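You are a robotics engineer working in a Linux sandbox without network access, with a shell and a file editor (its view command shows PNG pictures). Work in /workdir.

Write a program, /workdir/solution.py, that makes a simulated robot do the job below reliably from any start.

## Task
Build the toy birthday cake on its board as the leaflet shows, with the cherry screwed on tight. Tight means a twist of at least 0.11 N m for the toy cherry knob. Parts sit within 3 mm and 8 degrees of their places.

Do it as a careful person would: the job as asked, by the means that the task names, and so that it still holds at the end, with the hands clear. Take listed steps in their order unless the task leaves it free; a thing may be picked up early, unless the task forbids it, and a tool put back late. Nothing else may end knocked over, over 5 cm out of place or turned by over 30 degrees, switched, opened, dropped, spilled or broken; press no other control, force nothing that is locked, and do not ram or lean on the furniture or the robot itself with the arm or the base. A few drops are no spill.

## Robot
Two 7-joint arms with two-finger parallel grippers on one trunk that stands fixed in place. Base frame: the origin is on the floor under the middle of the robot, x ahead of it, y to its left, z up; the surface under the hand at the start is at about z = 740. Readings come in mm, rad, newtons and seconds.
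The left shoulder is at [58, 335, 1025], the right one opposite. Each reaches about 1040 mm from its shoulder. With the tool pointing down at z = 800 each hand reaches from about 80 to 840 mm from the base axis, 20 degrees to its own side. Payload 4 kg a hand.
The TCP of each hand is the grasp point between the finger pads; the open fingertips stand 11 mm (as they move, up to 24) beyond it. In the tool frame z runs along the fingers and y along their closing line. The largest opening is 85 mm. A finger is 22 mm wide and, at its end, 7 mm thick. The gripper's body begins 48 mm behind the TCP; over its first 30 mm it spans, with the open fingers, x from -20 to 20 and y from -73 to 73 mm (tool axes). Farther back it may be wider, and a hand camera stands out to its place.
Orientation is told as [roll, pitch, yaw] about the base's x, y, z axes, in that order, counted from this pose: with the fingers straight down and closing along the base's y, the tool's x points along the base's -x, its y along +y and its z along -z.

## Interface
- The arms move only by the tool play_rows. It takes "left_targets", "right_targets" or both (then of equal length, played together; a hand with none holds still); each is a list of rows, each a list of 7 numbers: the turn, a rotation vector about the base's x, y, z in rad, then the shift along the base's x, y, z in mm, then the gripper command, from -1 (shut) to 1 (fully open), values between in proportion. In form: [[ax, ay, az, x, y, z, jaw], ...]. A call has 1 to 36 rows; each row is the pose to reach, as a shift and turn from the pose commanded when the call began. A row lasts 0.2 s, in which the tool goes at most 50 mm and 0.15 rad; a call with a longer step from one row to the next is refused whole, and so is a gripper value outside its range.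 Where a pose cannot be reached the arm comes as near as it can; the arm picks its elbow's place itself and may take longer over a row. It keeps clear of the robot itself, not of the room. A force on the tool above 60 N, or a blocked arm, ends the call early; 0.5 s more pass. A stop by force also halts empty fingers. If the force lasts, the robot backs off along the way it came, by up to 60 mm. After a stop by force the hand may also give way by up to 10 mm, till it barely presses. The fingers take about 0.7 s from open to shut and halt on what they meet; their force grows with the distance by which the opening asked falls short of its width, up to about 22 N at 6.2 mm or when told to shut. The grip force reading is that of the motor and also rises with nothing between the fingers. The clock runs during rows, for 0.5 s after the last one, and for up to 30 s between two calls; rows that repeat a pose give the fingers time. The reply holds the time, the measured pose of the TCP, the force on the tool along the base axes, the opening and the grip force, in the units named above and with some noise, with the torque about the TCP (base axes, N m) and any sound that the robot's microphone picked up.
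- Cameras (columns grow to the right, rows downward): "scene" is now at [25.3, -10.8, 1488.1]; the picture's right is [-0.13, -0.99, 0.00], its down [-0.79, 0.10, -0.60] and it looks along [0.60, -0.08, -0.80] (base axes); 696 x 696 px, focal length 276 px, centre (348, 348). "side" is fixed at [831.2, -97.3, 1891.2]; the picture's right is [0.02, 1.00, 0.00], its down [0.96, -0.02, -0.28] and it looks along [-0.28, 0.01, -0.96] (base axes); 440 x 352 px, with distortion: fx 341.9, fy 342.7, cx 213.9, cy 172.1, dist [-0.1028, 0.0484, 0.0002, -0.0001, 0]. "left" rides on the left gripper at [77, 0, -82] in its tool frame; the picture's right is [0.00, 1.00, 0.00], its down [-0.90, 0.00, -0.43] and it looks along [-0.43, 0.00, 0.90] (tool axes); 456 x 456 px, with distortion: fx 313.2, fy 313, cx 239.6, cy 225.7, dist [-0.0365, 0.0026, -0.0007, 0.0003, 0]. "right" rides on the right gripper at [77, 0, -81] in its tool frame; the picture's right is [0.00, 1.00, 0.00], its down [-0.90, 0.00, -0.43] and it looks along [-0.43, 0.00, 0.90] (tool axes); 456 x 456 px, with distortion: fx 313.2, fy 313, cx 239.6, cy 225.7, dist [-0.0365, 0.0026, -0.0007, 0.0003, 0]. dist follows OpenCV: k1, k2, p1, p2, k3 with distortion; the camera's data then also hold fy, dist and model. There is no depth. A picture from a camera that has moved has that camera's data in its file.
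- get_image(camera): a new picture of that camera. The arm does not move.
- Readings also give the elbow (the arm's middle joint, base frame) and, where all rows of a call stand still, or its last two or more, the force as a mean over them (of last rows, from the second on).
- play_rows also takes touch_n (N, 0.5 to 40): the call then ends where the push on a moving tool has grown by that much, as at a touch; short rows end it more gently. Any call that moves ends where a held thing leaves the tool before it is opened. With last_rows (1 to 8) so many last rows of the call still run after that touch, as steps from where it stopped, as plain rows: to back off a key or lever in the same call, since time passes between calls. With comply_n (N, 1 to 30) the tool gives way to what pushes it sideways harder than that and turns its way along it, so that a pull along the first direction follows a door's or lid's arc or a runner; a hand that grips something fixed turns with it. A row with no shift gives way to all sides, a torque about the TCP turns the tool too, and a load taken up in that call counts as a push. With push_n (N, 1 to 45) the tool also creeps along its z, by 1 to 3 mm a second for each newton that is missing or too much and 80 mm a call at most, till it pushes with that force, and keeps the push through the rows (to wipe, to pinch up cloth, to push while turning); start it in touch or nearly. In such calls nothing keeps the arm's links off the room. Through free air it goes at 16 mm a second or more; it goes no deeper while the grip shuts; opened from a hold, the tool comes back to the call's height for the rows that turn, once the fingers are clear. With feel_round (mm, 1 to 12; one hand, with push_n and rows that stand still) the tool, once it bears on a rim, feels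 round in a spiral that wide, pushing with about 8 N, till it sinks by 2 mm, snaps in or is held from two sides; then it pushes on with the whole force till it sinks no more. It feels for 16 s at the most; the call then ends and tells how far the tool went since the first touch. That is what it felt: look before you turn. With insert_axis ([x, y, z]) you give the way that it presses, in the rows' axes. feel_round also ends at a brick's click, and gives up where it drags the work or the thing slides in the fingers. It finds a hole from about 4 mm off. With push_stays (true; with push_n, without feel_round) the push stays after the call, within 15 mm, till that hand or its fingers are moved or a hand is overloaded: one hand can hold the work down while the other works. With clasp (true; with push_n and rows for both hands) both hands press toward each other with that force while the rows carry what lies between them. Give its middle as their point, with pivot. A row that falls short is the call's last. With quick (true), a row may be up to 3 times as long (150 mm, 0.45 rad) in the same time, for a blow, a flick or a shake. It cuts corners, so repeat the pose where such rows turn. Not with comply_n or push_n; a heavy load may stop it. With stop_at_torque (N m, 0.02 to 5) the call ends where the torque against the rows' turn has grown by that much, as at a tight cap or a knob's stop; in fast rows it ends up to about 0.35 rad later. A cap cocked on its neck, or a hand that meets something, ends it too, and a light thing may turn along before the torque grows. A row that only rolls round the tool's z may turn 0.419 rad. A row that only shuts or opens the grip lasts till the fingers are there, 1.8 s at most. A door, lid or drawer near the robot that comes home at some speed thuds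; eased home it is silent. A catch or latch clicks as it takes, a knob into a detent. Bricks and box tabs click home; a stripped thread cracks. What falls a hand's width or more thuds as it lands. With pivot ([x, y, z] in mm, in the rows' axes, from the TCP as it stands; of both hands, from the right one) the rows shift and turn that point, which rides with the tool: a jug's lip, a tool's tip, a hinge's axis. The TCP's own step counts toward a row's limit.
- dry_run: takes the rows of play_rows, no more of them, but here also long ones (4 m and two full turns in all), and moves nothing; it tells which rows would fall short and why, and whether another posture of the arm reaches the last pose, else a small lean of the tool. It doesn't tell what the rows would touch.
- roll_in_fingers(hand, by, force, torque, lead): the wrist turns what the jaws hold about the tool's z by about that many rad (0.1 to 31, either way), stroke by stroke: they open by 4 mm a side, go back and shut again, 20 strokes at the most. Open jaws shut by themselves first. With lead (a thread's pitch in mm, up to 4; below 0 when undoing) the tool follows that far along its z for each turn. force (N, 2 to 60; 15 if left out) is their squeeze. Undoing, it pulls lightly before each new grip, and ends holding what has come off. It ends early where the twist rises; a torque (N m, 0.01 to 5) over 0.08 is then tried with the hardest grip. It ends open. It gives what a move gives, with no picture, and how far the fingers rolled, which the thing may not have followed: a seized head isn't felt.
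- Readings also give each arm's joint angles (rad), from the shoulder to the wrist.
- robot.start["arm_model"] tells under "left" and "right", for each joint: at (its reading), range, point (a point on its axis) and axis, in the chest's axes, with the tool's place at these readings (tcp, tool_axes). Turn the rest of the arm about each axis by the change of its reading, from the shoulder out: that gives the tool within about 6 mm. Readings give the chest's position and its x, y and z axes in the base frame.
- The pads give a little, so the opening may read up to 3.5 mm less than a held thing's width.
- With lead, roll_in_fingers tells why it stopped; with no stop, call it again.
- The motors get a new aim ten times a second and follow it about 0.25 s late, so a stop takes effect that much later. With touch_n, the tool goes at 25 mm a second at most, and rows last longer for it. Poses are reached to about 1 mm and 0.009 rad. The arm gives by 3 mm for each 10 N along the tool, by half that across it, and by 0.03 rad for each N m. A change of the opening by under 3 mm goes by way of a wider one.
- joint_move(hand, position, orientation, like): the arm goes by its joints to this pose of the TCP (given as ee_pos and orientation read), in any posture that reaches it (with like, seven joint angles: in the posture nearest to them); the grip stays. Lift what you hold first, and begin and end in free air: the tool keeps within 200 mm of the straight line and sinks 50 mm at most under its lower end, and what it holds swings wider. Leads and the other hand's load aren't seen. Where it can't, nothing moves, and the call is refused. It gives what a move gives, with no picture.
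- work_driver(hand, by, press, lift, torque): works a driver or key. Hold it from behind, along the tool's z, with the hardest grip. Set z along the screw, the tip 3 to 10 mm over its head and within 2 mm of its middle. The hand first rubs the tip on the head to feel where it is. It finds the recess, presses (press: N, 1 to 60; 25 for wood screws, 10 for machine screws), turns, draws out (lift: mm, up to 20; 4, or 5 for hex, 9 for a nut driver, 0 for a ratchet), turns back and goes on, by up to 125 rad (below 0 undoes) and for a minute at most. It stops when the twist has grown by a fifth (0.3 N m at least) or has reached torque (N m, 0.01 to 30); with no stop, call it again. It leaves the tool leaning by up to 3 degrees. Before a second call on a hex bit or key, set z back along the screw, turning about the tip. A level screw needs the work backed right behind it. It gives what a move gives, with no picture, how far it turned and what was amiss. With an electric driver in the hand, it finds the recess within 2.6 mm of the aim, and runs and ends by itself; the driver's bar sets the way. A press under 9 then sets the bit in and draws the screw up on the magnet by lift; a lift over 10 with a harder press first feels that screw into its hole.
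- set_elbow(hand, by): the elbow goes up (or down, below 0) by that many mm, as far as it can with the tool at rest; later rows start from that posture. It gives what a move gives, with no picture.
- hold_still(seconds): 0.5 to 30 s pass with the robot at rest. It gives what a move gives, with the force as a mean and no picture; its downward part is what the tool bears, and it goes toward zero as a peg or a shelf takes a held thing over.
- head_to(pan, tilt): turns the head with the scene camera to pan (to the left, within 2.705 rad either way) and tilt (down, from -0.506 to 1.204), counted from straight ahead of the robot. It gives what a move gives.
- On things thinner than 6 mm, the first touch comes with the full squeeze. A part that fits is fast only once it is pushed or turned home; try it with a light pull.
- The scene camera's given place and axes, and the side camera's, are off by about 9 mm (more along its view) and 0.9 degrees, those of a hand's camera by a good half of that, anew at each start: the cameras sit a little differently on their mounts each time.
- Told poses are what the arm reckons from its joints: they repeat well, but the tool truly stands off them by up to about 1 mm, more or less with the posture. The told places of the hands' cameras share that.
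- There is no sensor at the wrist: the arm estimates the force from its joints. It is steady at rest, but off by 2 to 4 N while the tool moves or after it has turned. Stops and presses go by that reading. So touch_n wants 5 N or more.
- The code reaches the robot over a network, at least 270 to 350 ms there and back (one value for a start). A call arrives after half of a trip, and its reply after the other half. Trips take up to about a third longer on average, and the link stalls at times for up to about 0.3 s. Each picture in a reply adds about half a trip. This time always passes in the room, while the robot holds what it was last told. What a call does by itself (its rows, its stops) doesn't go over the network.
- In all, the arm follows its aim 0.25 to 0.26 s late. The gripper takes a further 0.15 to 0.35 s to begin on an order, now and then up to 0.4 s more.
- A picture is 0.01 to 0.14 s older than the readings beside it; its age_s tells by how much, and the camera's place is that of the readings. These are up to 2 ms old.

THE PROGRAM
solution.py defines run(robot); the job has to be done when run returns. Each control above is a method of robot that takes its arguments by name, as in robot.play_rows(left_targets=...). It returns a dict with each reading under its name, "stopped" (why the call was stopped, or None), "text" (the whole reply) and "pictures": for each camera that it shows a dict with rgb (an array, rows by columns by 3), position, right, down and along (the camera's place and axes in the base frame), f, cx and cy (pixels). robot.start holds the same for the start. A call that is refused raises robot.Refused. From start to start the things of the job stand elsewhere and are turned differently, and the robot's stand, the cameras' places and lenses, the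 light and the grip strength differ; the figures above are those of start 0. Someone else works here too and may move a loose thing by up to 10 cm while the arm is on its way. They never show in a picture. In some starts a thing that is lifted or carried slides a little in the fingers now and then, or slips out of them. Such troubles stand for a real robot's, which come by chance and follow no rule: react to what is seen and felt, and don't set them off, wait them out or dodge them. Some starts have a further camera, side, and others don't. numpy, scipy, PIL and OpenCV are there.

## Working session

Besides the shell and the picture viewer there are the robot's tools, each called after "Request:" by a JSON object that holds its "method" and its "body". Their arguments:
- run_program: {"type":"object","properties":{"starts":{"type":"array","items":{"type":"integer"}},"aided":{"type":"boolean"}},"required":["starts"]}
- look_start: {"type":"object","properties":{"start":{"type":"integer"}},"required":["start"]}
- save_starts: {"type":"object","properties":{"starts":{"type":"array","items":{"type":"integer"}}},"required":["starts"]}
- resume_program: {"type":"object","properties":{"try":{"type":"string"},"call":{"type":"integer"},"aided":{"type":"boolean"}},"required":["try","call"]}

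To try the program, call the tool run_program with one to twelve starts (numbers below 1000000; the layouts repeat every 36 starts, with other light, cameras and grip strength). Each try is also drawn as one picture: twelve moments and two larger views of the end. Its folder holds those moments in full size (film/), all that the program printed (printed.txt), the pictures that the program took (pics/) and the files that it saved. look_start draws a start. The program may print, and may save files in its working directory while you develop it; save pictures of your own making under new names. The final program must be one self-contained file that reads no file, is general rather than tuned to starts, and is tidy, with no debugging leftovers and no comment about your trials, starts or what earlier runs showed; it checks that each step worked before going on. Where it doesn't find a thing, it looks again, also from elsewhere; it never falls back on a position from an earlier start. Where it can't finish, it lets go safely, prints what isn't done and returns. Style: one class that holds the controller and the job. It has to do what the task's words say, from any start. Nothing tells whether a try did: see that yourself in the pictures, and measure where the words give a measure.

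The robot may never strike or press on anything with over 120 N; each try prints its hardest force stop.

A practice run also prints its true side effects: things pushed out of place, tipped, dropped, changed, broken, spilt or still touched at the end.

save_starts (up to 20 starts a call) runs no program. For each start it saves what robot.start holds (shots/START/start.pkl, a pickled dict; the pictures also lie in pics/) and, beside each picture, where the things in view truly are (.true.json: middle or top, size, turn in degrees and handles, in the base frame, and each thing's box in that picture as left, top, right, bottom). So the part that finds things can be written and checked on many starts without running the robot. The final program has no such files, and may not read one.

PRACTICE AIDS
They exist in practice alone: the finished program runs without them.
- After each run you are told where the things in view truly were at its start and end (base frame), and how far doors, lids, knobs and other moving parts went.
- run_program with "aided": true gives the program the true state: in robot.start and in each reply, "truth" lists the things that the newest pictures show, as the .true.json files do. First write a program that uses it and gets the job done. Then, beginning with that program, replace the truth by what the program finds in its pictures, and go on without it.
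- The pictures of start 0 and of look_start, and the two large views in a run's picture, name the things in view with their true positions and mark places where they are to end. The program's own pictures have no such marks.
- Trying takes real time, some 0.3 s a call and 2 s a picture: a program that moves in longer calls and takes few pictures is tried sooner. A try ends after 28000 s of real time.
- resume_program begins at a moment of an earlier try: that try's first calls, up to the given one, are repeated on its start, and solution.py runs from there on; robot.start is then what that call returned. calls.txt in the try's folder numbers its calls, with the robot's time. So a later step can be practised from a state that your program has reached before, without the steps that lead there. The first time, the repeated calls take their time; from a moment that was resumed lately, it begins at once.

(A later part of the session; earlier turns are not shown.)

View /workdir/v/a1.png

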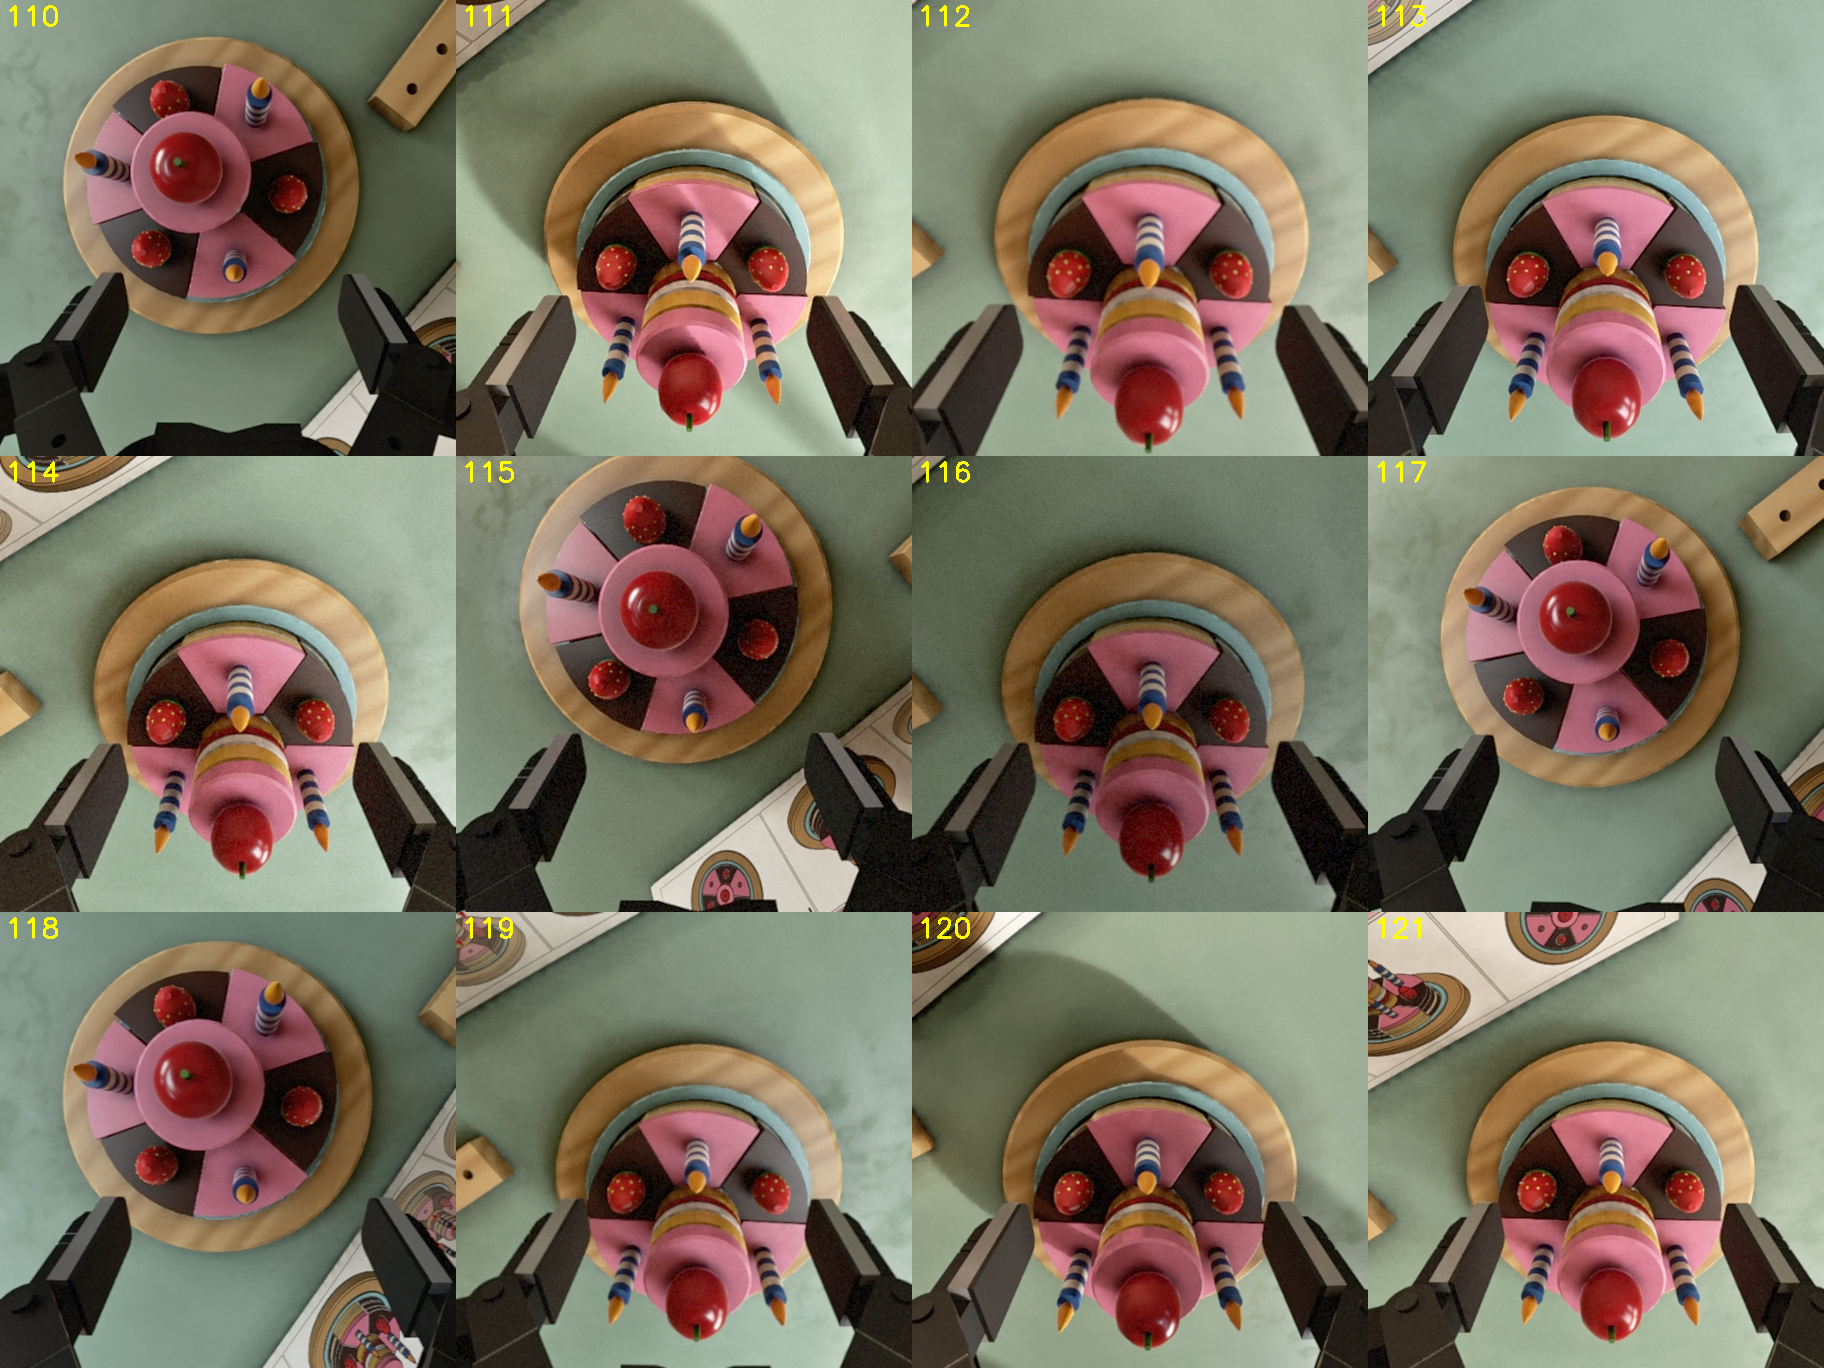

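View /workdir/v/a4.png

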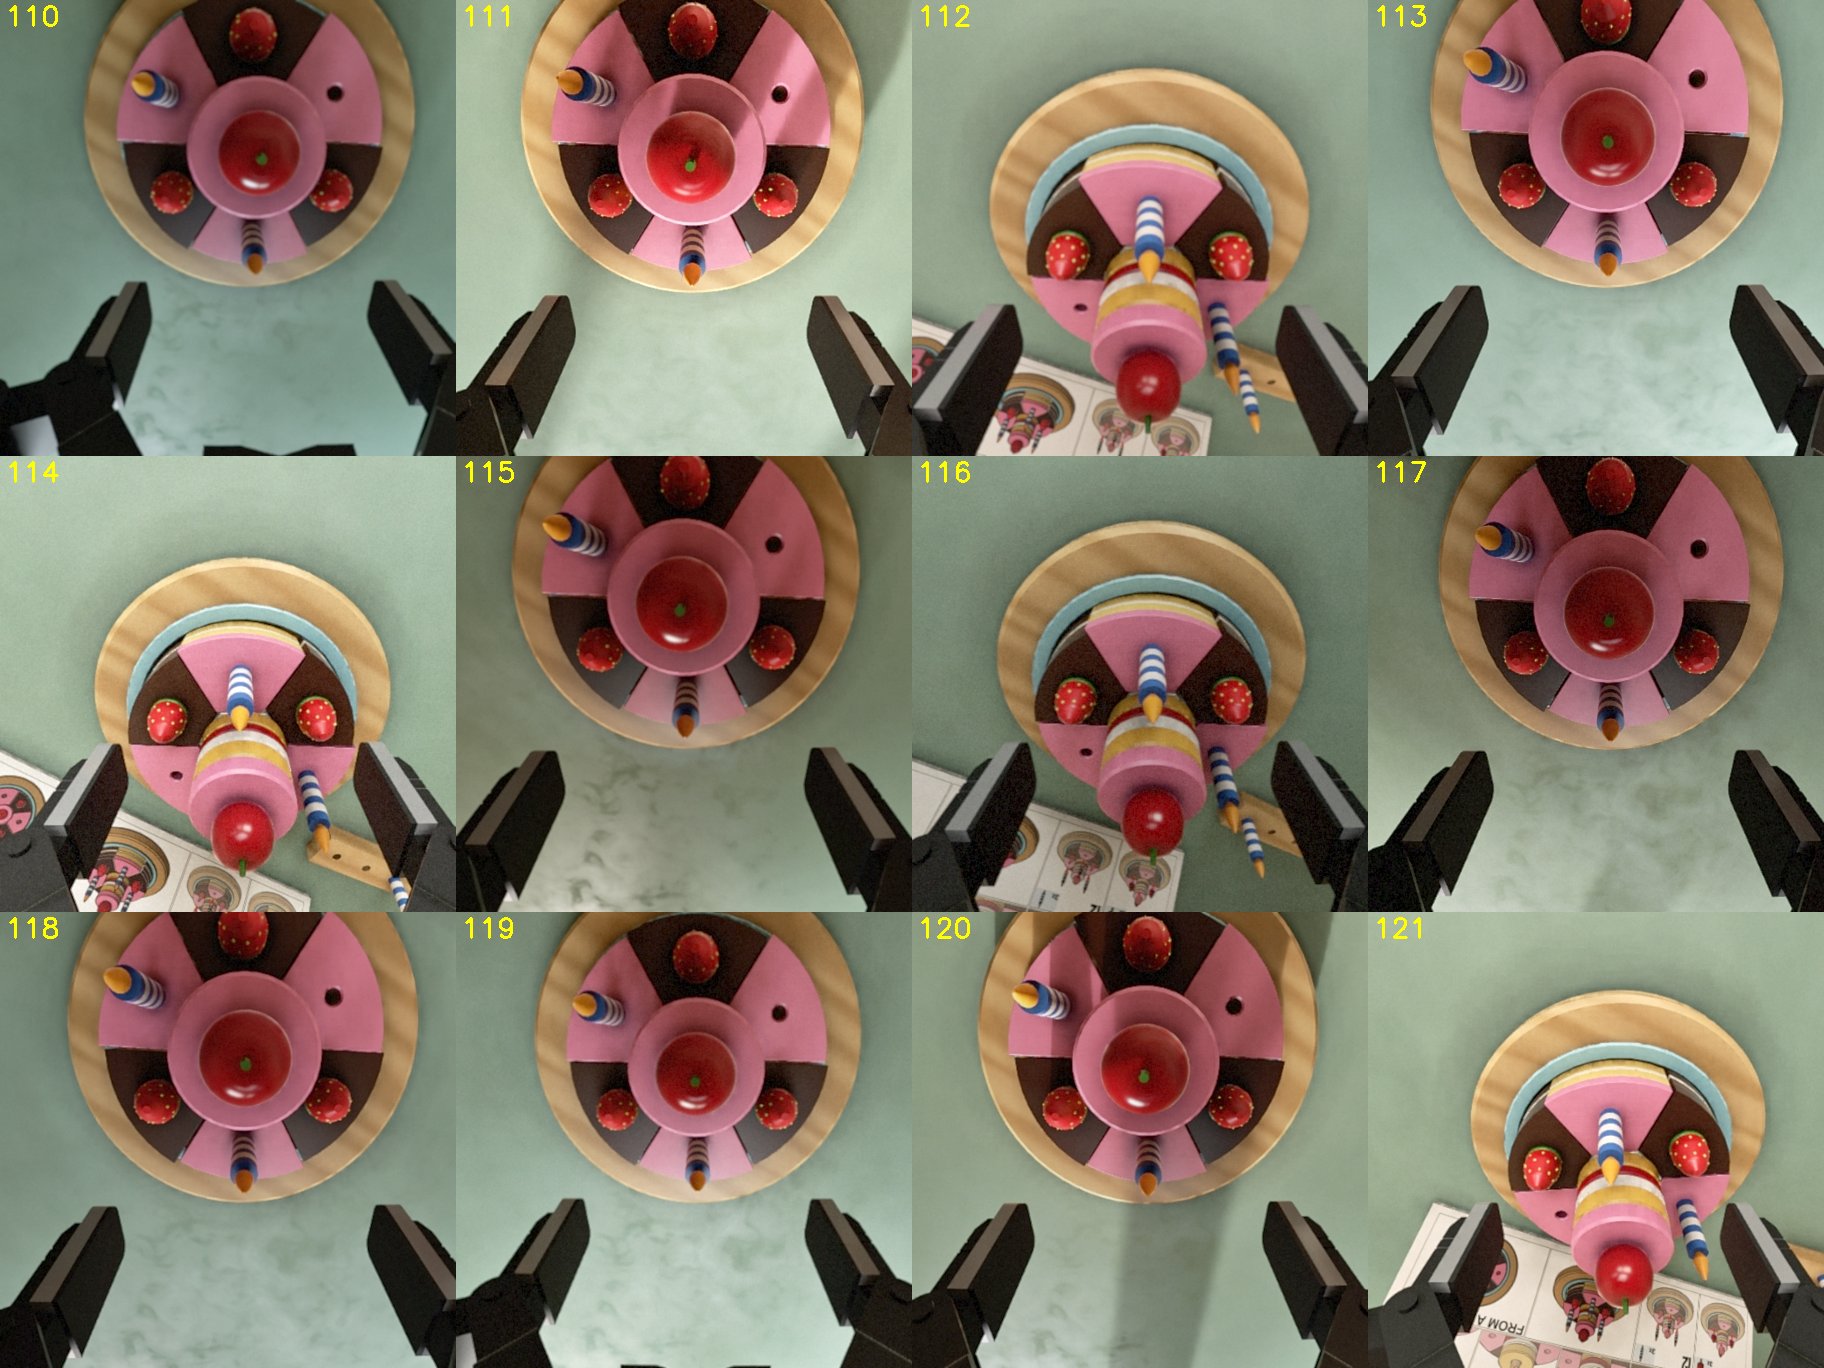

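View /workdir/runs/032_start116/film.png

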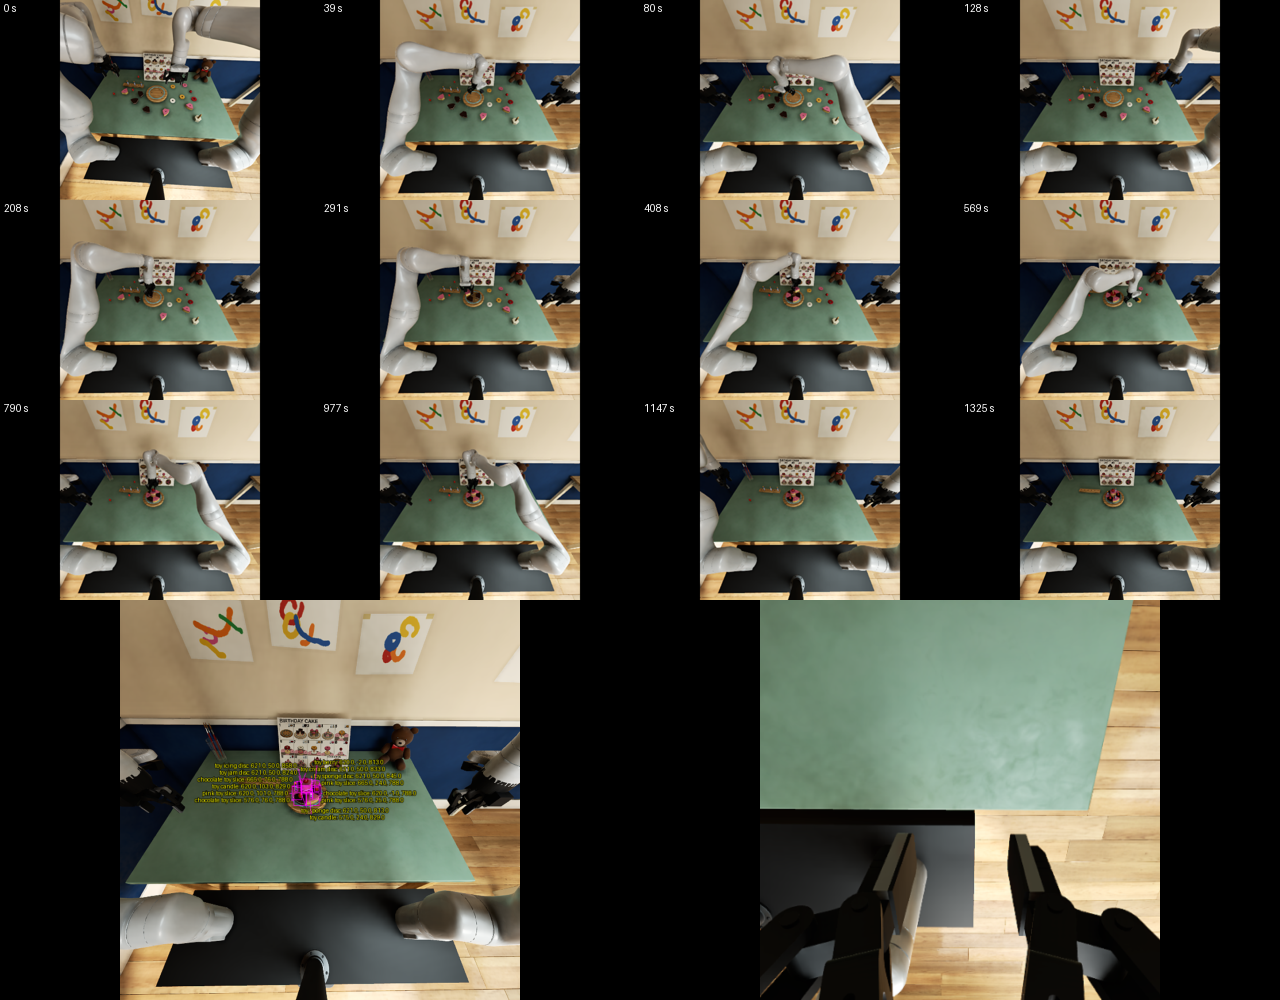

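Request:
{"method": "run_program", "body": {"starts": [122,123,124,125,126,127,128,129,130,131,132,133], "aided": false}}

```text
start 122: the program ran to its end; ended at 1355 s after 530 calls; force stops 0; side effects: none; picture: runs/033_start122/film.png
truly, at the start (base frame, mm): chocolate toy slice middle [482.0, 181.0, 758.0], turned -67.0 degrees; pink toy slice middle [383.0, -76.0, 758.0], turned 77.0 degrees; chocolate toy slice middle [646.0, 177.0, 758.0], turned 177.0 degrees; pink toy slice middle [711.0, -258.0, 758.0], turned 12.0 degrees; chocolate toy slice middle [643.0, 347.0, 758.0], turned 82.0 degrees; pink toy slice middle [497.0, 318.0, 758.0], turned -116.0 degrees; six-sided toy cake core middle [451.0, -488.0, 793.0], turned 110.0 degrees; toy sponge disc middle [539.0, -254.0, 747.0], turned 33.0 degrees; toy jam disc middle [433.0, -370.0, 744.0], turned 97.0 degrees; toy cream disc middle [678.0, -357.0, 744.0], turned 121.0 degrees; toy sponge disc middle [541.0, -412.0, 747.0], turned -30.0 degrees; toy icing disc middle [687.0, -495.0, 746.0], turned 152.0 degrees; toy berry middle [773.0, 370.0, 761.0], turned -58.0 degrees; toy candle middle [733.0, 274.0, 783.0], turned -91.0 degrees; toy berry middle [563.0, 164.0, 761.0], turned 89.0 degrees; toy candle middle [731.0, 194.0, 783.0], turned -91.0 degrees
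truly, at the end (base frame, mm): chocolate toy slice middle [664.0, -24.0, 788.0], turned 27.0 degrees; pink toy slice middle [620.0, 1.0, 788.0], turned 86.0 degrees; chocolate toy slice middle [576.0, -24.0, 788.0], turned 146.0 degrees; pink toy slice middle [575.0, -75.0, 788.0], turned -153.0 degrees; chocolate toy slice middle [620.0, -101.0, 788.0], turned -93.0 degrees; pink toy slice middle [665.0, -75.0, 788.0], turned -32.0 degrees; six-sided toy cake core middle [620.0, -50.0, 823.0], turned 147.0 degrees; toy sponge disc middle [620.0, -50.0, 845.0], turned 45.0 degrees; toy jam disc middle [620.0, -50.0, 824.0], turned 128.0 degrees; toy cream disc middle [620.0, -50.0, 833.0], turned 152.0 degrees; toy sponge disc middle [620.0, -50.0, 813.0], turned 45.0 degrees; toy icing disc middle [619.0, -50.0, 858.0], turned -164.0 degrees; toy berry middle [574.0, -23.0, 813.0], turned -96.0 degrees; toy candle middle [666.0, -76.0, 829.0], turned -121.0 degrees; toy berry middle [620.0, -103.0, 813.0], turned 67.0 degrees; toy candle middle [574.0, -76.0, 829.0], turned -121.0 degrees
The chocolate slice slipped out of the fingers.
Looking for the chocolate slice.
The berry slipped out of the fingers.
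Looking for the berry.
The cake is built and the cherry is tight.

start 123: the program ran to its end; ended at 1314 s after 501 calls; force stops 0; side effects: none; picture: runs/033_start123/film.png
truly, at the start (base frame, mm): chocolate toy slice middle [478.0, 453.0, 758.0], turned 116.0 degrees; pink toy slice middle [511.0, -133.0, 758.0], turned 34.0 degrees; chocolate toy slice middle [877.0, 382.0, 758.0], turned 124.0 degrees; pink toy slice middle [620.0, -121.0, 758.0], turned 174.0 degrees; chocolate toy slice middle [505.0, 351.0, 758.0], turned -57.0 degrees; pink toy slice middle [719.0, 516.0, 758.0], turned 72.0 degrees; six-sided toy cake core middle [344.0, -255.0, 793.0], turned -57.0 degrees; toy sponge disc middle [633.0, -262.0, 747.0], turned -96.0 degrees; toy jam disc middle [555.0, -349.0, 744.0], turned -155.0 degrees; toy cream disc middle [769.0, -270.0, 744.0], turned 110.0 degrees; toy sponge disc middle [726.0, -118.0, 747.0], turned 11.0 degrees; toy icing disc middle [503.0, -252.0, 746.0], turned -4.0 degrees; toy berry middle [785.0, 259.0, 761.0], turned -68.0 degrees; toy candle middle [727.0, 368.0, 783.0], turned -91.0 degrees; toy berry middle [381.0, 115.0, 761.0], turned -62.0 degrees; toy candle middle [726.0, 288.0, 783.0], turned -91.0 degrees
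truly, at the end (base frame, mm): chocolate toy slice middle [576.0, 76.0, 788.0], turned 146.0 degrees; pink toy slice middle [665.0, 25.0, 788.0], turned -32.0 degrees; chocolate toy slice middle [621.0, -1.0, 788.0], turned -92.0 degrees; pink toy slice middle [620.0, 102.0, 788.0], turned 87.0 degrees; chocolate toy slice middle [665.0, 76.0, 788.0], turned 27.0 degrees; pink toy slice middle [576.0, 24.0, 788.0], turned -153.0 degrees; six-sided toy cake core middle [620.0, 50.0, 823.0], turned -33.0 degrees; toy sponge disc middle [620.0, 50.0, 845.0], turned -66.0 degrees; toy jam disc middle [620.0, 50.0, 824.0], turned -110.0 degrees; toy cream disc middle [620.0, 50.0, 833.0], turned 140.0 degrees; toy sponge disc middle [621.0, 50.0, 813.0], turned 27.0 degrees; toy icing disc middle [620.0, 49.0, 858.0], turned 12.0 degrees; toy berry middle [667.0, 77.0, 813.0], turned 165.0 degrees; toy candle middle [620.0, 104.0, 829.0], turned -121.0 degrees; toy berry middle [575.0, 77.0, 813.0], turned -77.0 degrees; toy candle middle [574.0, 23.0, 829.0], turned -121.0 degrees
Looking for the chocolate slice.
The cake is built and the cherry is tight.

start 124: the program ran to its end; ended at 1201 s after 457 calls; force stops 0; side effects: none; picture: runs/033_start124/film.png
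truly, at the start (base frame, mm): chocolate toy slice middle [393.0, -4.0, 758.0], turned 12.0 degrees; pink toy slice middle [520.0, -248.0, 758.0], turned 9.0 degrees; chocolate toy slice middle [384.0, 135.0, 758.0], turned 40.0 degrees; pink toy slice middle [626.0, -225.0, 758.0], turned -178.0 degrees; chocolate toy slice middle [637.0, 201.0, 758.0], turned -90.0 degrees; pink toy slice middle [482.0, 219.0, 758.0], turned 15.0 degrees; six-sided toy cake core middle [468.0, -501.0, 793.0], turned 134.0 degrees; toy sponge disc middle [654.0, -369.0, 747.0], turned -114.0 degrees; toy jam disc middle [948.0, -254.0, 744.0], turned 80.0 degrees; toy cream disc middle [552.0, -401.0, 744.0], turned 19.0 degrees; toy sponge disc middle [698.0, -244.0, 747.0], turned 176.0 degrees; toy icing disc middle [590.0, -526.0, 746.0], turned -107.0 degrees; toy berry middle [680.0, 362.0, 761.0], turned 38.0 degrees; toy candle middle [725.0, 285.0, 783.0], turned -90.0 degrees; toy berry middle [554.0, 388.0, 761.0], turned 152.0 degrees; toy candle middle [725.0, 205.0, 783.0], turned -90.0 degrees
truly, at the end (base frame, mm): chocolate toy slice middle [664.0, -24.0, 788.0], turned 27.0 degrees; pink toy slice middle [620.0, 2.0, 788.0], turned 87.0 degrees; chocolate toy slice middle [620.0, -100.0, 788.0], turned -92.0 degrees; pink toy slice middle [665.0, -75.0, 788.0], turned -33.0 degrees; chocolate toy slice middle [575.0, -24.0, 788.0], turned 147.0 degrees; pink toy slice middle [576.0, -75.0, 788.0], turned -153.0 degrees; six-sided toy cake core middle [620.0, -50.0, 823.0], turned -151.0 degrees; toy sponge disc middle [620.0, -49.0, 845.0], turned -84.0 degrees; toy jam disc middle [620.0, -50.0, 824.0], turned 54.0 degrees; toy cream disc middle [620.0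, -50.0, 833.0], turned 56.0 degrees; toy sponge disc middle [620.0, -50.0, 813.0], turned -158.0 degrees; toy icing disc middle [620.0, -50.0, 858.0], turned -61.0 degrees; toy berry middle [574.0, -23.0, 813.0], turned 8.0 degrees; toy candle middle [620.0, 4.0, 829.0], turned -120.0 degrees; toy berry middle [666.0, -24.0, 813.0], turned 122.0 degrees; toy candle middle [574.0, -77.0, 829.0], turned -120.0 degrees
The cake is built and the cherry is tight.

start 125: the program ran to its end; ended at 1217 s after 492 calls; force stops 0; side effects: none; picture: runs/033_start125/film.png
truly, at the start (base frame, mm): chocolate toy slice middle [326.0, 1.0, 758.0], turned -113.0 degrees; pink toy slice middle [423.0, -246.0, 758.0], turned -11.0 degrees; chocolate toy slice middle [621.0, 275.0, 758.0], turned -150.0 degrees; pink toy slice middle [638.0, -251.0, 758.0], turned -21.0 degrees; chocolate toy slice middle [617.0, 167.0, 758.0], turned 89.0 degrees; pink toy slice middle [518.0, 291.0, 758.0], turned 123.0 degrees; six-sided toy cake core middle [425.0, -362.0, 793.0], turned -174.0 degrees; toy sponge disc middle [533.0, -368.0, 747.0], turned -67.0 degrees; toy jam disc middle [894.0, -436.0, 744.0], turned 165.0 degrees; toy cream disc middle [741.0, -507.0, 744.0], turned -153.0 degrees; toy sponge disc middle [446.0, -126.0, 747.0], turned 75.0 degrees; toy icing disc middle [495.0, -471.0, 746.0], turned 7.0 degrees; toy berry middle [517.0, 137.0, 761.0], turned -144.0 degrees; toy candle middle [713.0, 282.0, 783.0], turned -94.0 degrees; toy berry middle [409.0, 74.0, 761.0], turned 97.0 degrees; toy candle middle [707.0, 203.0, 783.0], turned -94.0 degrees
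truly, at the end (base frame, mm): chocolate toy slice middle [664.0, -25.0, 788.0], turned 28.0 degrees; pink toy slice middle [620.0, 1.0, 788.0], turned 87.0 degrees; chocolate toy slice middle [576.0, -24.0, 788.0], turned 147.0 degrees; pink toy slice middle [665.0, -76.0, 788.0], turned -32.0 degrees; chocolate toy slice middle [620.0, -101.0, 788.0], turned -93.0 degrees; pink toy slice middle [576.0, -76.0, 788.0], turned -154.0 degrees; six-sided toy cake core middle [620.0, -50.0, 823.0], turned -150.0 degrees; toy sponge disc middle [620.0, -50.0, 813.0], turned 4.0 degrees; toy jam disc middle [620.0, -49.0, 824.0], turned -131.0 degrees; toy cream disc middle [620.0, -49.0, 833.0], turned -105.0 degrees; toy sponge disc middle [620.0, -49.0, 845.0], turned 79.0 degrees; toy icing disc middle [620.0, -49.0, 858.0], turned 56.0 degrees; toy berry middle [620.0, -103.0, 813.0], turned -174.0 degrees; toy candle middle [574.0, -77.0, 829.0], turned -125.0 degrees; toy berry middle [666.0, -23.0, 813.0], turned 74.0 degrees; toy candle middle [621.0, 4.0, 829.0], turned -108.0 degrees
The cake is built and the cherry is tight.

start 126: the program ran to its end; ended at 1302 s after 517 calls; force stops 0; side effects: none; picture: runs/033_start126/film.png
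truly, at the start (base frame, mm): chocolate toy slice middle [408.0, -15.0, 758.0], turned 108.0 degrees; pink toy slice middle [510.0, -374.0, 758.0], turned 88.0 degrees; chocolate toy slice middle [816.0, 273.0, 758.0], turned -93.0 degrees; pink toy slice middle [613.0, -287.0, 758.0], turned -170.0 degrees; chocolate toy slice middle [514.0, 75.0, 758.0], turned 104.0 degrees; pink toy slice middle [524.0, 242.0, 758.0], turned 27.0 degrees; six-sided toy cake core middle [602.0, -572.0, 793.0], turned -20.0 degrees; toy sponge disc middle [725.0, -559.0, 747.0], turned 122.0 degrees; toy jam disc middle [409.0, -390.0, 744.0], turned 17.0 degrees; toy cream disc middle [714.0, -403.0, 744.0], turned -173.0 degrees; toy sponge disc middle [777.0, -267.0, 747.0], turned 15.0 degrees; toy icing disc middle [626.0, -468.0, 746.0], turned 145.0 degrees; toy berry middle [678.0, 125.0, 761.0], turned 134.0 degrees; toy candle middle [725.0, 235.0, 783.0], turned -90.0 degrees; toy berry middle [660.0, 314.0, 761.0], turned -64.0 degrees; toy candle middle [725.0, 155.0, 783.0], turned -90.0 degrees
truly, at the end (base frame, mm): chocolate toy slice middle [620.0, -151.0, 788.0], turned -93.0 degrees; pink toy slice middle [664.0, -126.0, 788.0], turned -33.0 degrees; chocolate toy slice middle [664.0, -75.0, 788.0], turned 27.0 degrees; pink toy slice middle [575.0, -126.0, 788.0], turned -153.0 degrees; chocolate toy slice middle [575.0, -74.0, 788.0], turned 147.0 degrees; pink toy slice middle [620.0, -49.0, 788.0], turned 87.0 degrees; six-sided toy cake core middle [620.0, -100.0, 823.0], turned 28.0 degrees; toy sponge disc middle [619.0, -100.0, 845.0], turned 169.0 degrees; toy jam disc middle [619.0, -100.0, 824.0], turned 50.0 degrees; toy cream disc middle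 [619.0, -100.0, 833.0], turned -140.0 degrees; toy sponge disc middle [619.0, -100.0, 813.0], turned 33.0 degrees; toy icing disc middle [619.0, -100.0, 858.0], turned -169.0 degrees; toy berry middle [573.0, -73.0, 813.0], turned 105.0 degrees; toy candle middle [620.0, -47.0, 829.0], turned -151.0 degrees; toy berry middle [620.0, -153.0, 813.0], turned -26.0 degrees; toy candle middle [666.0, -127.0, 829.0], turned -8.0 degrees
Looking for the chocolate slice.
The cake is built and the cherry is tight.

start 127: the program ran to its end; ended at 1186 s after 444 calls; force stops 0; side effects: none; picture: runs/033_start127/film.png
truly, at the start (base frame, mm): chocolate toy slice middle [530.0, 129.0, 758.0], turned -92.0 degrees; pink toy slice middle [380.0, -74.0, 758.0], turned -171.0 degrees; chocolate toy slice middle [585.0, 339.0, 758.0], turned 4.0 degrees; pink toy slice middle [515.0, -228.0, 758.0], turned -112.0 degrees; chocolate toy slice middle [351.0, 252.0, 758.0], turned -25.0 degrees; pink toy slice middle [349.0, 58.0, 758.0], turned 25.0 degrees; six-sided toy cake core middle [569.0, -550.0, 793.0], turned 93.0 degrees; toy sponge disc middle [649.0, -244.0, 747.0], turned 101.0 degrees; toy jam disc middle [588.0, -336.0, 744.0], turned -76.0 degrees; toy cream disc middle [734.0, -331.0, 744.0], turned -117.0 degrees; toy sponge disc middle [730.0, -530.0, 747.0], turned -123.0 degrees; toy icing disc middle [847.0, -392.0, 746.0], turned -32.0 degrees; toy berry middle [701.0, 395.0, 761.0], turned 174.0 degrees; toy candle middle [709.0, 290.0, 783.0], turned -86.0 degrees; toy berry middle [440.0, 163.0, 761.0], turned 3.0 degrees; toy candle middle [715.0, 210.0, 783.0], turned -86.0 degrees
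truly, at the end (base frame, mm): chocolate toy slice middle [664.0, -24.0, 788.0], turned 27.0 degrees; pink toy slice middle [620.0, 1.0, 788.0], turned 88.0 degrees; chocolate toy slice middle [620.0, -101.0, 788.0], turned -92.0 degrees; pink toy slice middle [576.0, -75.0, 788.0], turned -152.0 degrees; chocolate toy slice middle [576.0, -24.0, 788.0], turned 147.0 degrees; pink toy slice middle [664.0, -75.0, 788.0], turned -32.0 degrees; six-sided toy cake core middle [620.0, -50.0, 823.0], turned 149.0 degrees; toy sponge disc middle [620.0, -50.0, 845.0], turned 116.0 degrees; toy jam disc middle [620.0, -50.0, 824.0], turned -45.0 degrees; toy cream disc middle [620.0, -50.0, 833.0], turned -87.0 degrees; toy sponge disc middle [620.0, -50.0, 813.0], turned -77.0 degrees; toy icing disc middle [620.0, -50.0, 858.0], turned -1.0 degrees; toy berry middle [666.0, -24.0, 813.0], turned 144.0 degrees; toy candle middle [666.0, -76.0, 829.0], turned -115.0 degrees; toy berry middle [621.0, -102.0, 813.0], turned -27.0 degrees; toy candle middle [620.0, 4.0, 829.0], turned -102.0 degrees
The cake is built and the cherry is tight.

start 128: the program ran to its end; ended at 2626 s after 1194 calls; force stops 0; side effects: none; picture: runs/033_start128/film.png
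truly, at the start (base frame, mm): chocolate toy slice middle [548.0, 163.0, 758.0], turned 101.0 degrees; pink toy slice middle [609.0, -191.0, 758.0], turned 0.0 degrees; chocolate toy slice middle [529.0, 399.0, 758.0], turned -76.0 degrees; pink toy slice middle [440.0, -40.0, 758.0], turned 7.0 degrees; chocolate toy slice middle [429.0, 70.0, 758.0], turned -113.0 degrees; pink toy slice middle [560.0, 289.0, 758.0], turned -83.0 degrees; six-sided toy cake core middle [584.0, -422.0, 793.0], turned -9.0 degrees; toy sponge disc middle [566.0, -297.0, 747.0], turned -35.0 degrees; toy jam disc middle [766.0, -231.0, 744.0], turned -127.0 degrees; toy cream disc middle [679.0, -406.0, 744.0], turned -89.0 degrees; toy sponge disc middle [660.0, -282.0, 747.0], turned 177.0 degrees; toy icing disc middle [796.0, -369.0, 746.0], turned 69.0 degrees; toy berry middle [446.0, 226.0, 761.0], turned 94.0 degrees; toy candle middle [764.0, 357.0, 783.0], turned -88.0 degrees; toy berry middle [945.0, 237.0, 761.0], turned 6.0 degrees; toy candle middle [766.0, 277.0, 783.0], turned -88.0 degrees
truly, at the end (base frame, mm): chocolate toy slice middle [670.0, -51.0, 788.0], turned -93.0 degrees; pink toy slice middle [625.0, -25.0, 788.0], turned -153.0 degrees; chocolate toy slice middle [714.0, 26.0, 788.0], turned 27.0 degrees; pink toy slice middle [714.0, -25.0, 788.0], turned -33.0 degrees; chocolate toy slice middle [626.0, 26.0, 788.0], turned 146.0 degrees; pink toy slice middle [670.0, 52.0, 788.0], turned 87.0 degrees; six-sided toy cake core middle [670.0, 0.0, 823.0], turned 29.0 degrees; toy sponge disc middle [669.0, 1.0, 813.0], turned -10.0 degrees; toy jam disc middle [669.0, 0.0, 824.0], turned -12.0 degrees; toy cream disc middle [669.0, 0.0, 833.0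], turned 44.0 degrees; toy sponge disc middle [669.0, 0.0, 845.0], turned -153.0 degrees; toy icing disc middle [669.0, 0.0, 858.0], turned 109.0 degrees; toy berry middle [716.0, 26.0, 813.0], turned 64.0 degrees; toy candle middle [764.0, 357.0, 783.0], turned -88.0 degrees; toy berry middle [71.0, -164.0, 57.0], turned -77.0 degrees; toy candle middle [766.0, 277.0, 783.0], turned -88.0 degrees
Looking for the jam disc.
Looking for the jam disc.
Looking for the jam disc.
Looking for the cream disc.
Looking for the sponge disc.
The berry slipped out of the fingers.
Looking for the berry.
The berry slipped out of the fingers.
Looking for the berry.
Looking for the berry.
Stopped: the berry was not found
Not done: berry, candle, candle, candle

start 129: the program ran to its end; ended at 1231 s after 487 calls; force stops 0; side effects: none; picture: runs/033_start129/film.png
truly, at the start (base frame, mm): chocolate toy slice middle [631.0, 367.0, 758.0], turned -102.0 degrees; pink toy slice middle [409.0, -321.0, 758.0], turned -111.0 degrees; chocolate toy slice middle [410.0, 63.0, 758.0], turned 31.0 degrees; pink toy slice middle [427.0, -69.0, 758.0], turned 159.0 degrees; chocolate toy slice middle [604.0, 165.0, 758.0], turned 6.0 degrees; pink toy slice middle [437.0, 180.0, 758.0], turned -28.0 degrees; six-sided toy cake core middle [524.0, -446.0, 793.0], turned -78.0 degrees; toy sponge disc middle [660.0, -440.0, 747.0], turned 43.0 degrees; toy jam disc middle [682.0, -332.0, 744.0], turned 70.0 degrees; toy cream disc middle [553.0, -295.0, 744.0], turned 138.0 degrees; toy sponge disc middle [385.0, -159.0, 747.0], turned 89.0 degrees; toy icing disc middle [743.0, -218.0, 746.0], turned 84.0 degrees; toy berry middle [837.0, 197.0, 761.0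], turned -32.0 degrees; toy candle middle [725.0, 285.0, 783.0], turned -90.0 degrees; toy berry middle [549.0, 239.0, 761.0], turned 51.0 degrees; toy candle middle [725.0, 205.0, 783.0], turned -90.0 degrees
truly, at the end (base frame, mm): chocolate toy slice middle [576.0, -24.0, 788.0], turned 147.0 degrees; pink toy slice middle [620.0, 2.0, 788.0], turned 86.0 degrees; chocolate toy slice middle [620.0, -100.0, 788.0], turned -93.0 degrees; pink toy slice middle [576.0, -75.0, 788.0], turned -154.0 degrees; chocolate toy slice middle [665.0, -24.0, 788.0], turned 26.0 degrees; pink toy slice middle [665.0, -75.0, 788.0], turned -33.0 degrees; six-sided toy cake core middle [620.0, -49.0, 823.0], turned -30.0 degrees; toy sponge disc middle [620.0, -49.0, 813.0], turned 91.0 degrees; toy jam disc middle [620.0, -49.0, 824.0], turned 103.0 degrees; toy cream disc middle [620.0, -49.0, 833.0], turned 164.0 degrees; toy sponge disc middle [620.0, -49.0, 845.0], turned 114.0 degrees; toy icing disc middle [620.0, -49.0, 858.0], turned 102.0 degrees; toy berry middle [574.0, -23.0, 813.0], turned -54.0 degrees; toy candle middle [666.0, -76.0, 829.0], turned -120.0 degrees; toy berry middle [666.0, -24.0, 813.0], turned 36.0 degrees; toy candle middle [620.0, 4.0, 829.0], turned -104.0 degrees
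The cake is built and the cherry is tight.

start 130: the program ran to its end; ended at 1296 s after 528 calls; force stops 0; side effects: none; picture: runs/033_start130/film.png
truly, at the start (base frame, mm): chocolate toy slice middle [547.0, 112.0, 758.0], turned 16.0 degrees; pink toy slice middle [329.0, -151.0, 758.0], turned 79.0 degrees; chocolate toy slice middle [655.0, 168.0, 758.0], turned -142.0 degrees; pink toy slice middle [440.0, -111.0, 758.0], turned 32.0 degrees; chocolate toy slice middle [640.0, 313.0, 758.0], turned -17.0 degrees; pink toy slice middle [437.0, 185.0, 758.0], turned -12.0 degrees; six-sided toy cake core middle [328.0, -292.0, 793.0], turned 126.0 degrees; toy sponge disc middle [721.0, -357.0, 747.0], turned 0.0 degrees; toy jam disc middle [367.0, -482.0, 744.0], turned -1.0 degrees; toy cream disc middle [659.0, -501.0, 744.0], turned -80.0 degrees; toy sponge disc middle [621.0, -314.0, 747.0], turned 110.0 degrees; toy icing disc middle [917.0, -363.0, 746.0], turned 118.0 degrees; toy berry middle [513.0, 193.0, 761.0], turned -109.0 degrees; toy candle middle [736.0, 248.0, 783.0], turned -88.0 degrees; toy berry middle [472.0, 20.0, 761.0], turned 153.0 degrees; toy candle middle [739.0, 168.0, 783.0], turned -88.0 degrees
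truly, at the end (base frame, mm): chocolate toy slice middle [664.0, -74.0, 788.0], turned 28.0 degrees; pink toy slice middle [576.0, -125.0, 788.0], turned -153.0 degrees; chocolate toy slice middle [576.0, -74.0, 788.0], turned 147.0 degrees; pink toy slice middle [620.0, -49.0, 788.0], turned 87.0 degrees; chocolate toy slice middle [620.0, -151.0, 788.0], turned -92.0 degrees; pink toy slice middle [665.0, -126.0, 788.0], turned -32.0 degrees; six-sided toy cake core middle [620.0, -101.0, 823.0], turned 149.0 degrees; toy sponge disc middle [620.0, -101.0, 845.0], turned 26.0 degrees; toy jam disc middle [620.0, -101.0, 824.0], turned 64.0 degrees; toy cream disc middle [620.0, -100.0, 833.0], turned -52.0 degrees; toy sponge disc middle [620.0, -100.0, 813.0], turned 145.0 degrees; toy icing disc middle [620.0, -101.0, 858.0], turned 174.0 degrees; toy berry middle [574.0, -73.0, 813.0], turned -125.0 degrees; toy candle middle [620.0, -47.0, 829.0], turned -119.0 degrees; toy berry middle [665.0, -74.0, 813.0], turned 137.0 degrees; toy candle middle [666.0, -127.0, 829.0], turned -5.0 degrees
Looking for the cream disc.
The cake is built and the cherry is tight.

start 131: the program ran to its end; ended at 1270 s after 489 calls; force stops 0; side effects: none; picture: runs/033_start131/film.png
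truly, at the start (base frame, mm): chocolate toy slice middle [467.0, -108.0, 758.0], turned 66.0 degrees; pink toy slice middle [681.0, -231.0, 758.0], turned -23.0 degrees; chocolate toy slice middle [422.0, 72.0, 758.0], turned 32.0 degrees; pink toy slice middle [536.0, -309.0, 758.0], turned 45.0 degrees; chocolate toy slice middle [561.0, 146.0, 758.0], turned 101.0 degrees; pink toy slice middle [633.0, 246.0, 758.0], turned -1.0 degrees; six-sided toy cake core middle [385.0, -308.0, 793.0], turned 14.0 degrees; toy sponge disc middle [741.0, -491.0, 747.0], turned 67.0 degrees; toy jam disc middle [757.0, -404.0, 744.0], turned -104.0 degrees; toy cream disc middle [901.0, -361.0, 744.0], turned -151.0 degrees; toy sponge disc middle [780.0, -269.0, 747.0], turned -85.0 degrees; toy icing disc middle [574.0, -503.0, 746.0], turned 114.0 degrees; toy berry middle [517.0, 208.0, 761.0], turned 16.0 degrees; toy candle middle [771.0, 318.0, 783.0], turned -85.0 degrees; toy berry middle [883.0, 356.0, 761.0], turned 85.0 degrees; toy candle middle [778.0, 238.0, 783.0], turned -85.0 degrees
truly, at the end (base frame, mm): chocolate toy slice middle [625.0, -24.0, 788.0], turned 147.0 degrees; pink toy slice middle [714.0, -76.0, 788.0], turned -33.0 degrees; chocolate toy slice middle [670.0, -101.0, 788.0], turned -93.0 degrees; pink toy slice middle [670.0, 1.0, 788.0], turned 87.0 degrees; chocolate toy slice middle [714.0, -24.0, 788.0], turned 27.0 degrees; pink toy slice middle [626.0, -76.0, 788.0], turned -153.0 degrees; six-sided toy cake core middle [671.0, -50.0, 823.0], turned 27.0 degrees; toy sponge disc middle [671.0, -50.0, 813.0], turned 106.0 degrees; toy jam disc middle [671.0, -50.0, 824.0], turned -74.0 degrees; toy cream disc middle [671.0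, -50.0, 833.0], turned -113.0 degrees; toy sponge disc middle [671.0, -50.0, 845.0], turned -62.0 degrees; toy icing disc middle [671.0, -50.0, 858.0], turned 160.0 degrees; toy berry middle [716.0, -23.0, 813.0], turned -15.0 degrees; toy candle middle [670.0, 2.0, 829.0], turned -131.0 degrees; toy berry middle [670.0, -102.0, 813.0], turned -37.0 degrees; toy candle middle [716.0, -77.0, 829.0], turned -115.0 degrees
Looking for the chocolate slice.
The cake is built and the cherry is tight.

start 132: the program ran to its end; ended at 1251 s after 488 calls; force stops 0; side effects: none; picture: runs/033_start132/film.png
truly, at the start (base frame, mm): chocolate toy slice middle [631.0, 382.0, 758.0], turned 15.0 degrees; pink toy slice middle [409.0, 30.0, 758.0], turned -17.0 degrees; chocolate toy slice middle [494.0, 141.0, 758.0], turned 173.0 degrees; pink toy slice middle [659.0, -428.0, 758.0], turned -56.0 degrees; chocolate toy slice middle [591.0, 190.0, 758.0], turned 9.0 degrees; pink toy slice middle [445.0, 287.0, 758.0], turned -98.0 degrees; six-sided toy cake core middle [559.0, -532.0, 793.0], turned 14.0 degrees; toy sponge disc middle [450.0, -145.0, 747.0], turned -146.0 degrees; toy jam disc middle [480.0, -423.0, 744.0], turned -33.0 degrees; toy cream disc middle [537.0, -268.0, 744.0], turned -172.0 degrees; toy sponge disc middle [755.0, -295.0, 747.0], turned -103.0 degrees; toy icing disc middle [635.0, -236.0, 746.0], turned -73.0 degrees; toy berry middle [618.0, 308.0, 761.0], turned 8.0 degrees; toy candle middle [738.0, 295.0, 783.0], turned -80.0 degrees; toy berry middle [665.0, 154.0, 761.0], turned -171.0 degrees; toy candle middle [752.0, 217.0, 783.0], turned -80.0 degrees
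truly, at the end (base frame, mm): chocolate toy slice middle [665.0, -24.0, 788.0], turned 27.0 degrees; pink toy slice middle [576.0, -75.0, 788.0], turned -153.0 degrees; chocolate toy slice middle [620.0, -100.0, 788.0], turned -93.0 degrees; pink toy slice middle [620.0, 2.0, 788.0], turned 86.0 degrees; chocolate toy slice middle [576.0, -24.0, 788.0], turned 146.0 degrees; pink toy slice middle [665.0, -75.0, 788.0], turned -32.0 degrees; six-sided toy cake core middle [620.0, -49.0, 823.0], turned 89.0 degrees; toy sponge disc middle [620.0, -49.0, 845.0], turned -143.0 degrees; toy jam disc middle [620.0, -49.0, 824.0], turned 8.0 degrees; toy cream disc middle [620.0, -49.0, 833.0], turned -155.0 degrees; toy sponge disc middle [620.0, -49.0, 813.0], turned -89.0 degrees; toy icing disc middle [620.0, -49.0, 858.0], turned -56.0 degrees; toy berry middle [620.0, -102.0, 813.0], turned -21.0 degrees; toy candle middle [574.0, -76.0, 829.0], turned -107.0 degrees; toy berry middle [666.0, -23.0, 813.0], turned 174.0 degrees; toy candle middle [620.0, 3.0, 829.0], turned -106.0 degrees
Looking for the sponge disc.
The cake is built and the cherry is tight.

start 133: the program ran to its end; ended at 1221 s after 479 calls; force stops 0; side effects: none; picture: runs/033_start133/film.png
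truly, at the start (base frame, mm): chocolate toy slice middle [606.0, 274.0, 758.0], turned 107.0 degrees; pink toy slice middle [630.0, -238.0, 758.0], turned 39.0 degrees; chocolate toy slice middle [368.0, -10.0, 758.0], turned 162.0 degrees; pink toy slice middle [546.0, -352.0, 758.0], turned 169.0 degrees; chocolate toy slice middle [569.0, 122.0, 758.0], turned 89.0 degrees; pink toy slice middle [464.0, 101.0, 758.0], turned -179.0 degrees; six-sided toy cake core middle [426.0, -138.0, 793.0], turned 7.0 degrees; toy sponge disc middle [478.0, -493.0, 747.0], turned 135.0 degrees; toy jam disc middle [447.0, -344.0, 744.0], turned -98.0 degrees; toy cream disc middle [663.0, -351.0, 744.0], turned -66.0 degrees; toy sponge disc middle [757.0, -351.0, 747.0], turned 52.0 degrees; toy icing disc middle [684.0, -504.0, 746.0], turned 90.0 degrees; toy berry middle [835.0, 346.0, 761.0], turned -99.0 degrees; toy candle middle [725.0, 285.0, 783.0], turned -90.0 degrees; toy berry middle [663.0, 116.0, 761.0], turned -77.0 degrees; toy candle middle [725.0, 205.0, 783.0], turned -90.0 degrees
truly, at the end (base frame, mm): chocolate toy slice middle [575.0, -24.0, 788.0], turned 147.0 degrees; pink toy slice middle [620.0, 2.0, 788.0], turned 87.0 degrees; chocolate toy slice middle [664.0, -24.0, 788.0], turned 28.0 degrees; pink toy slice middle [664.0, -75.0, 788.0], turned -31.0 degrees; chocolate toy slice middle [620.0, -101.0, 788.0], turned -92.0 degrees; pink toy slice middle [576.0, -75.0, 788.0], turned -153.0 degrees; six-sided toy cake core middle [620.0, -49.0, 823.0], turned 29.0 degrees; toy sponge disc middle [620.0, -49.0, 813.0], turned -141.0 degrees; toy jam disc middle [620.0, -49.0, 824.0], turned -66.0 degrees; toy cream disc middle [620.0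, -49.0, 833.0], turned -33.0 degrees; toy sponge disc middle [620.0, -49.0, 845.0], turned 83.0 degrees; toy icing disc middle [620.0, -49.0, 858.0], turned 137.0 degrees; toy berry middle [574.0, -23.0, 813.0], turned -137.0 degrees; toy candle middle [575.0, -76.0, 829.0], turned -120.0 degrees; toy berry middle [620.0, -103.0, 813.0], turned -61.0 degrees; toy candle middle [666.0, -76.0, 829.0], turned -120.0 degrees
Looking for the chocolate slice.
The cake is built and the cherry is tight.
```

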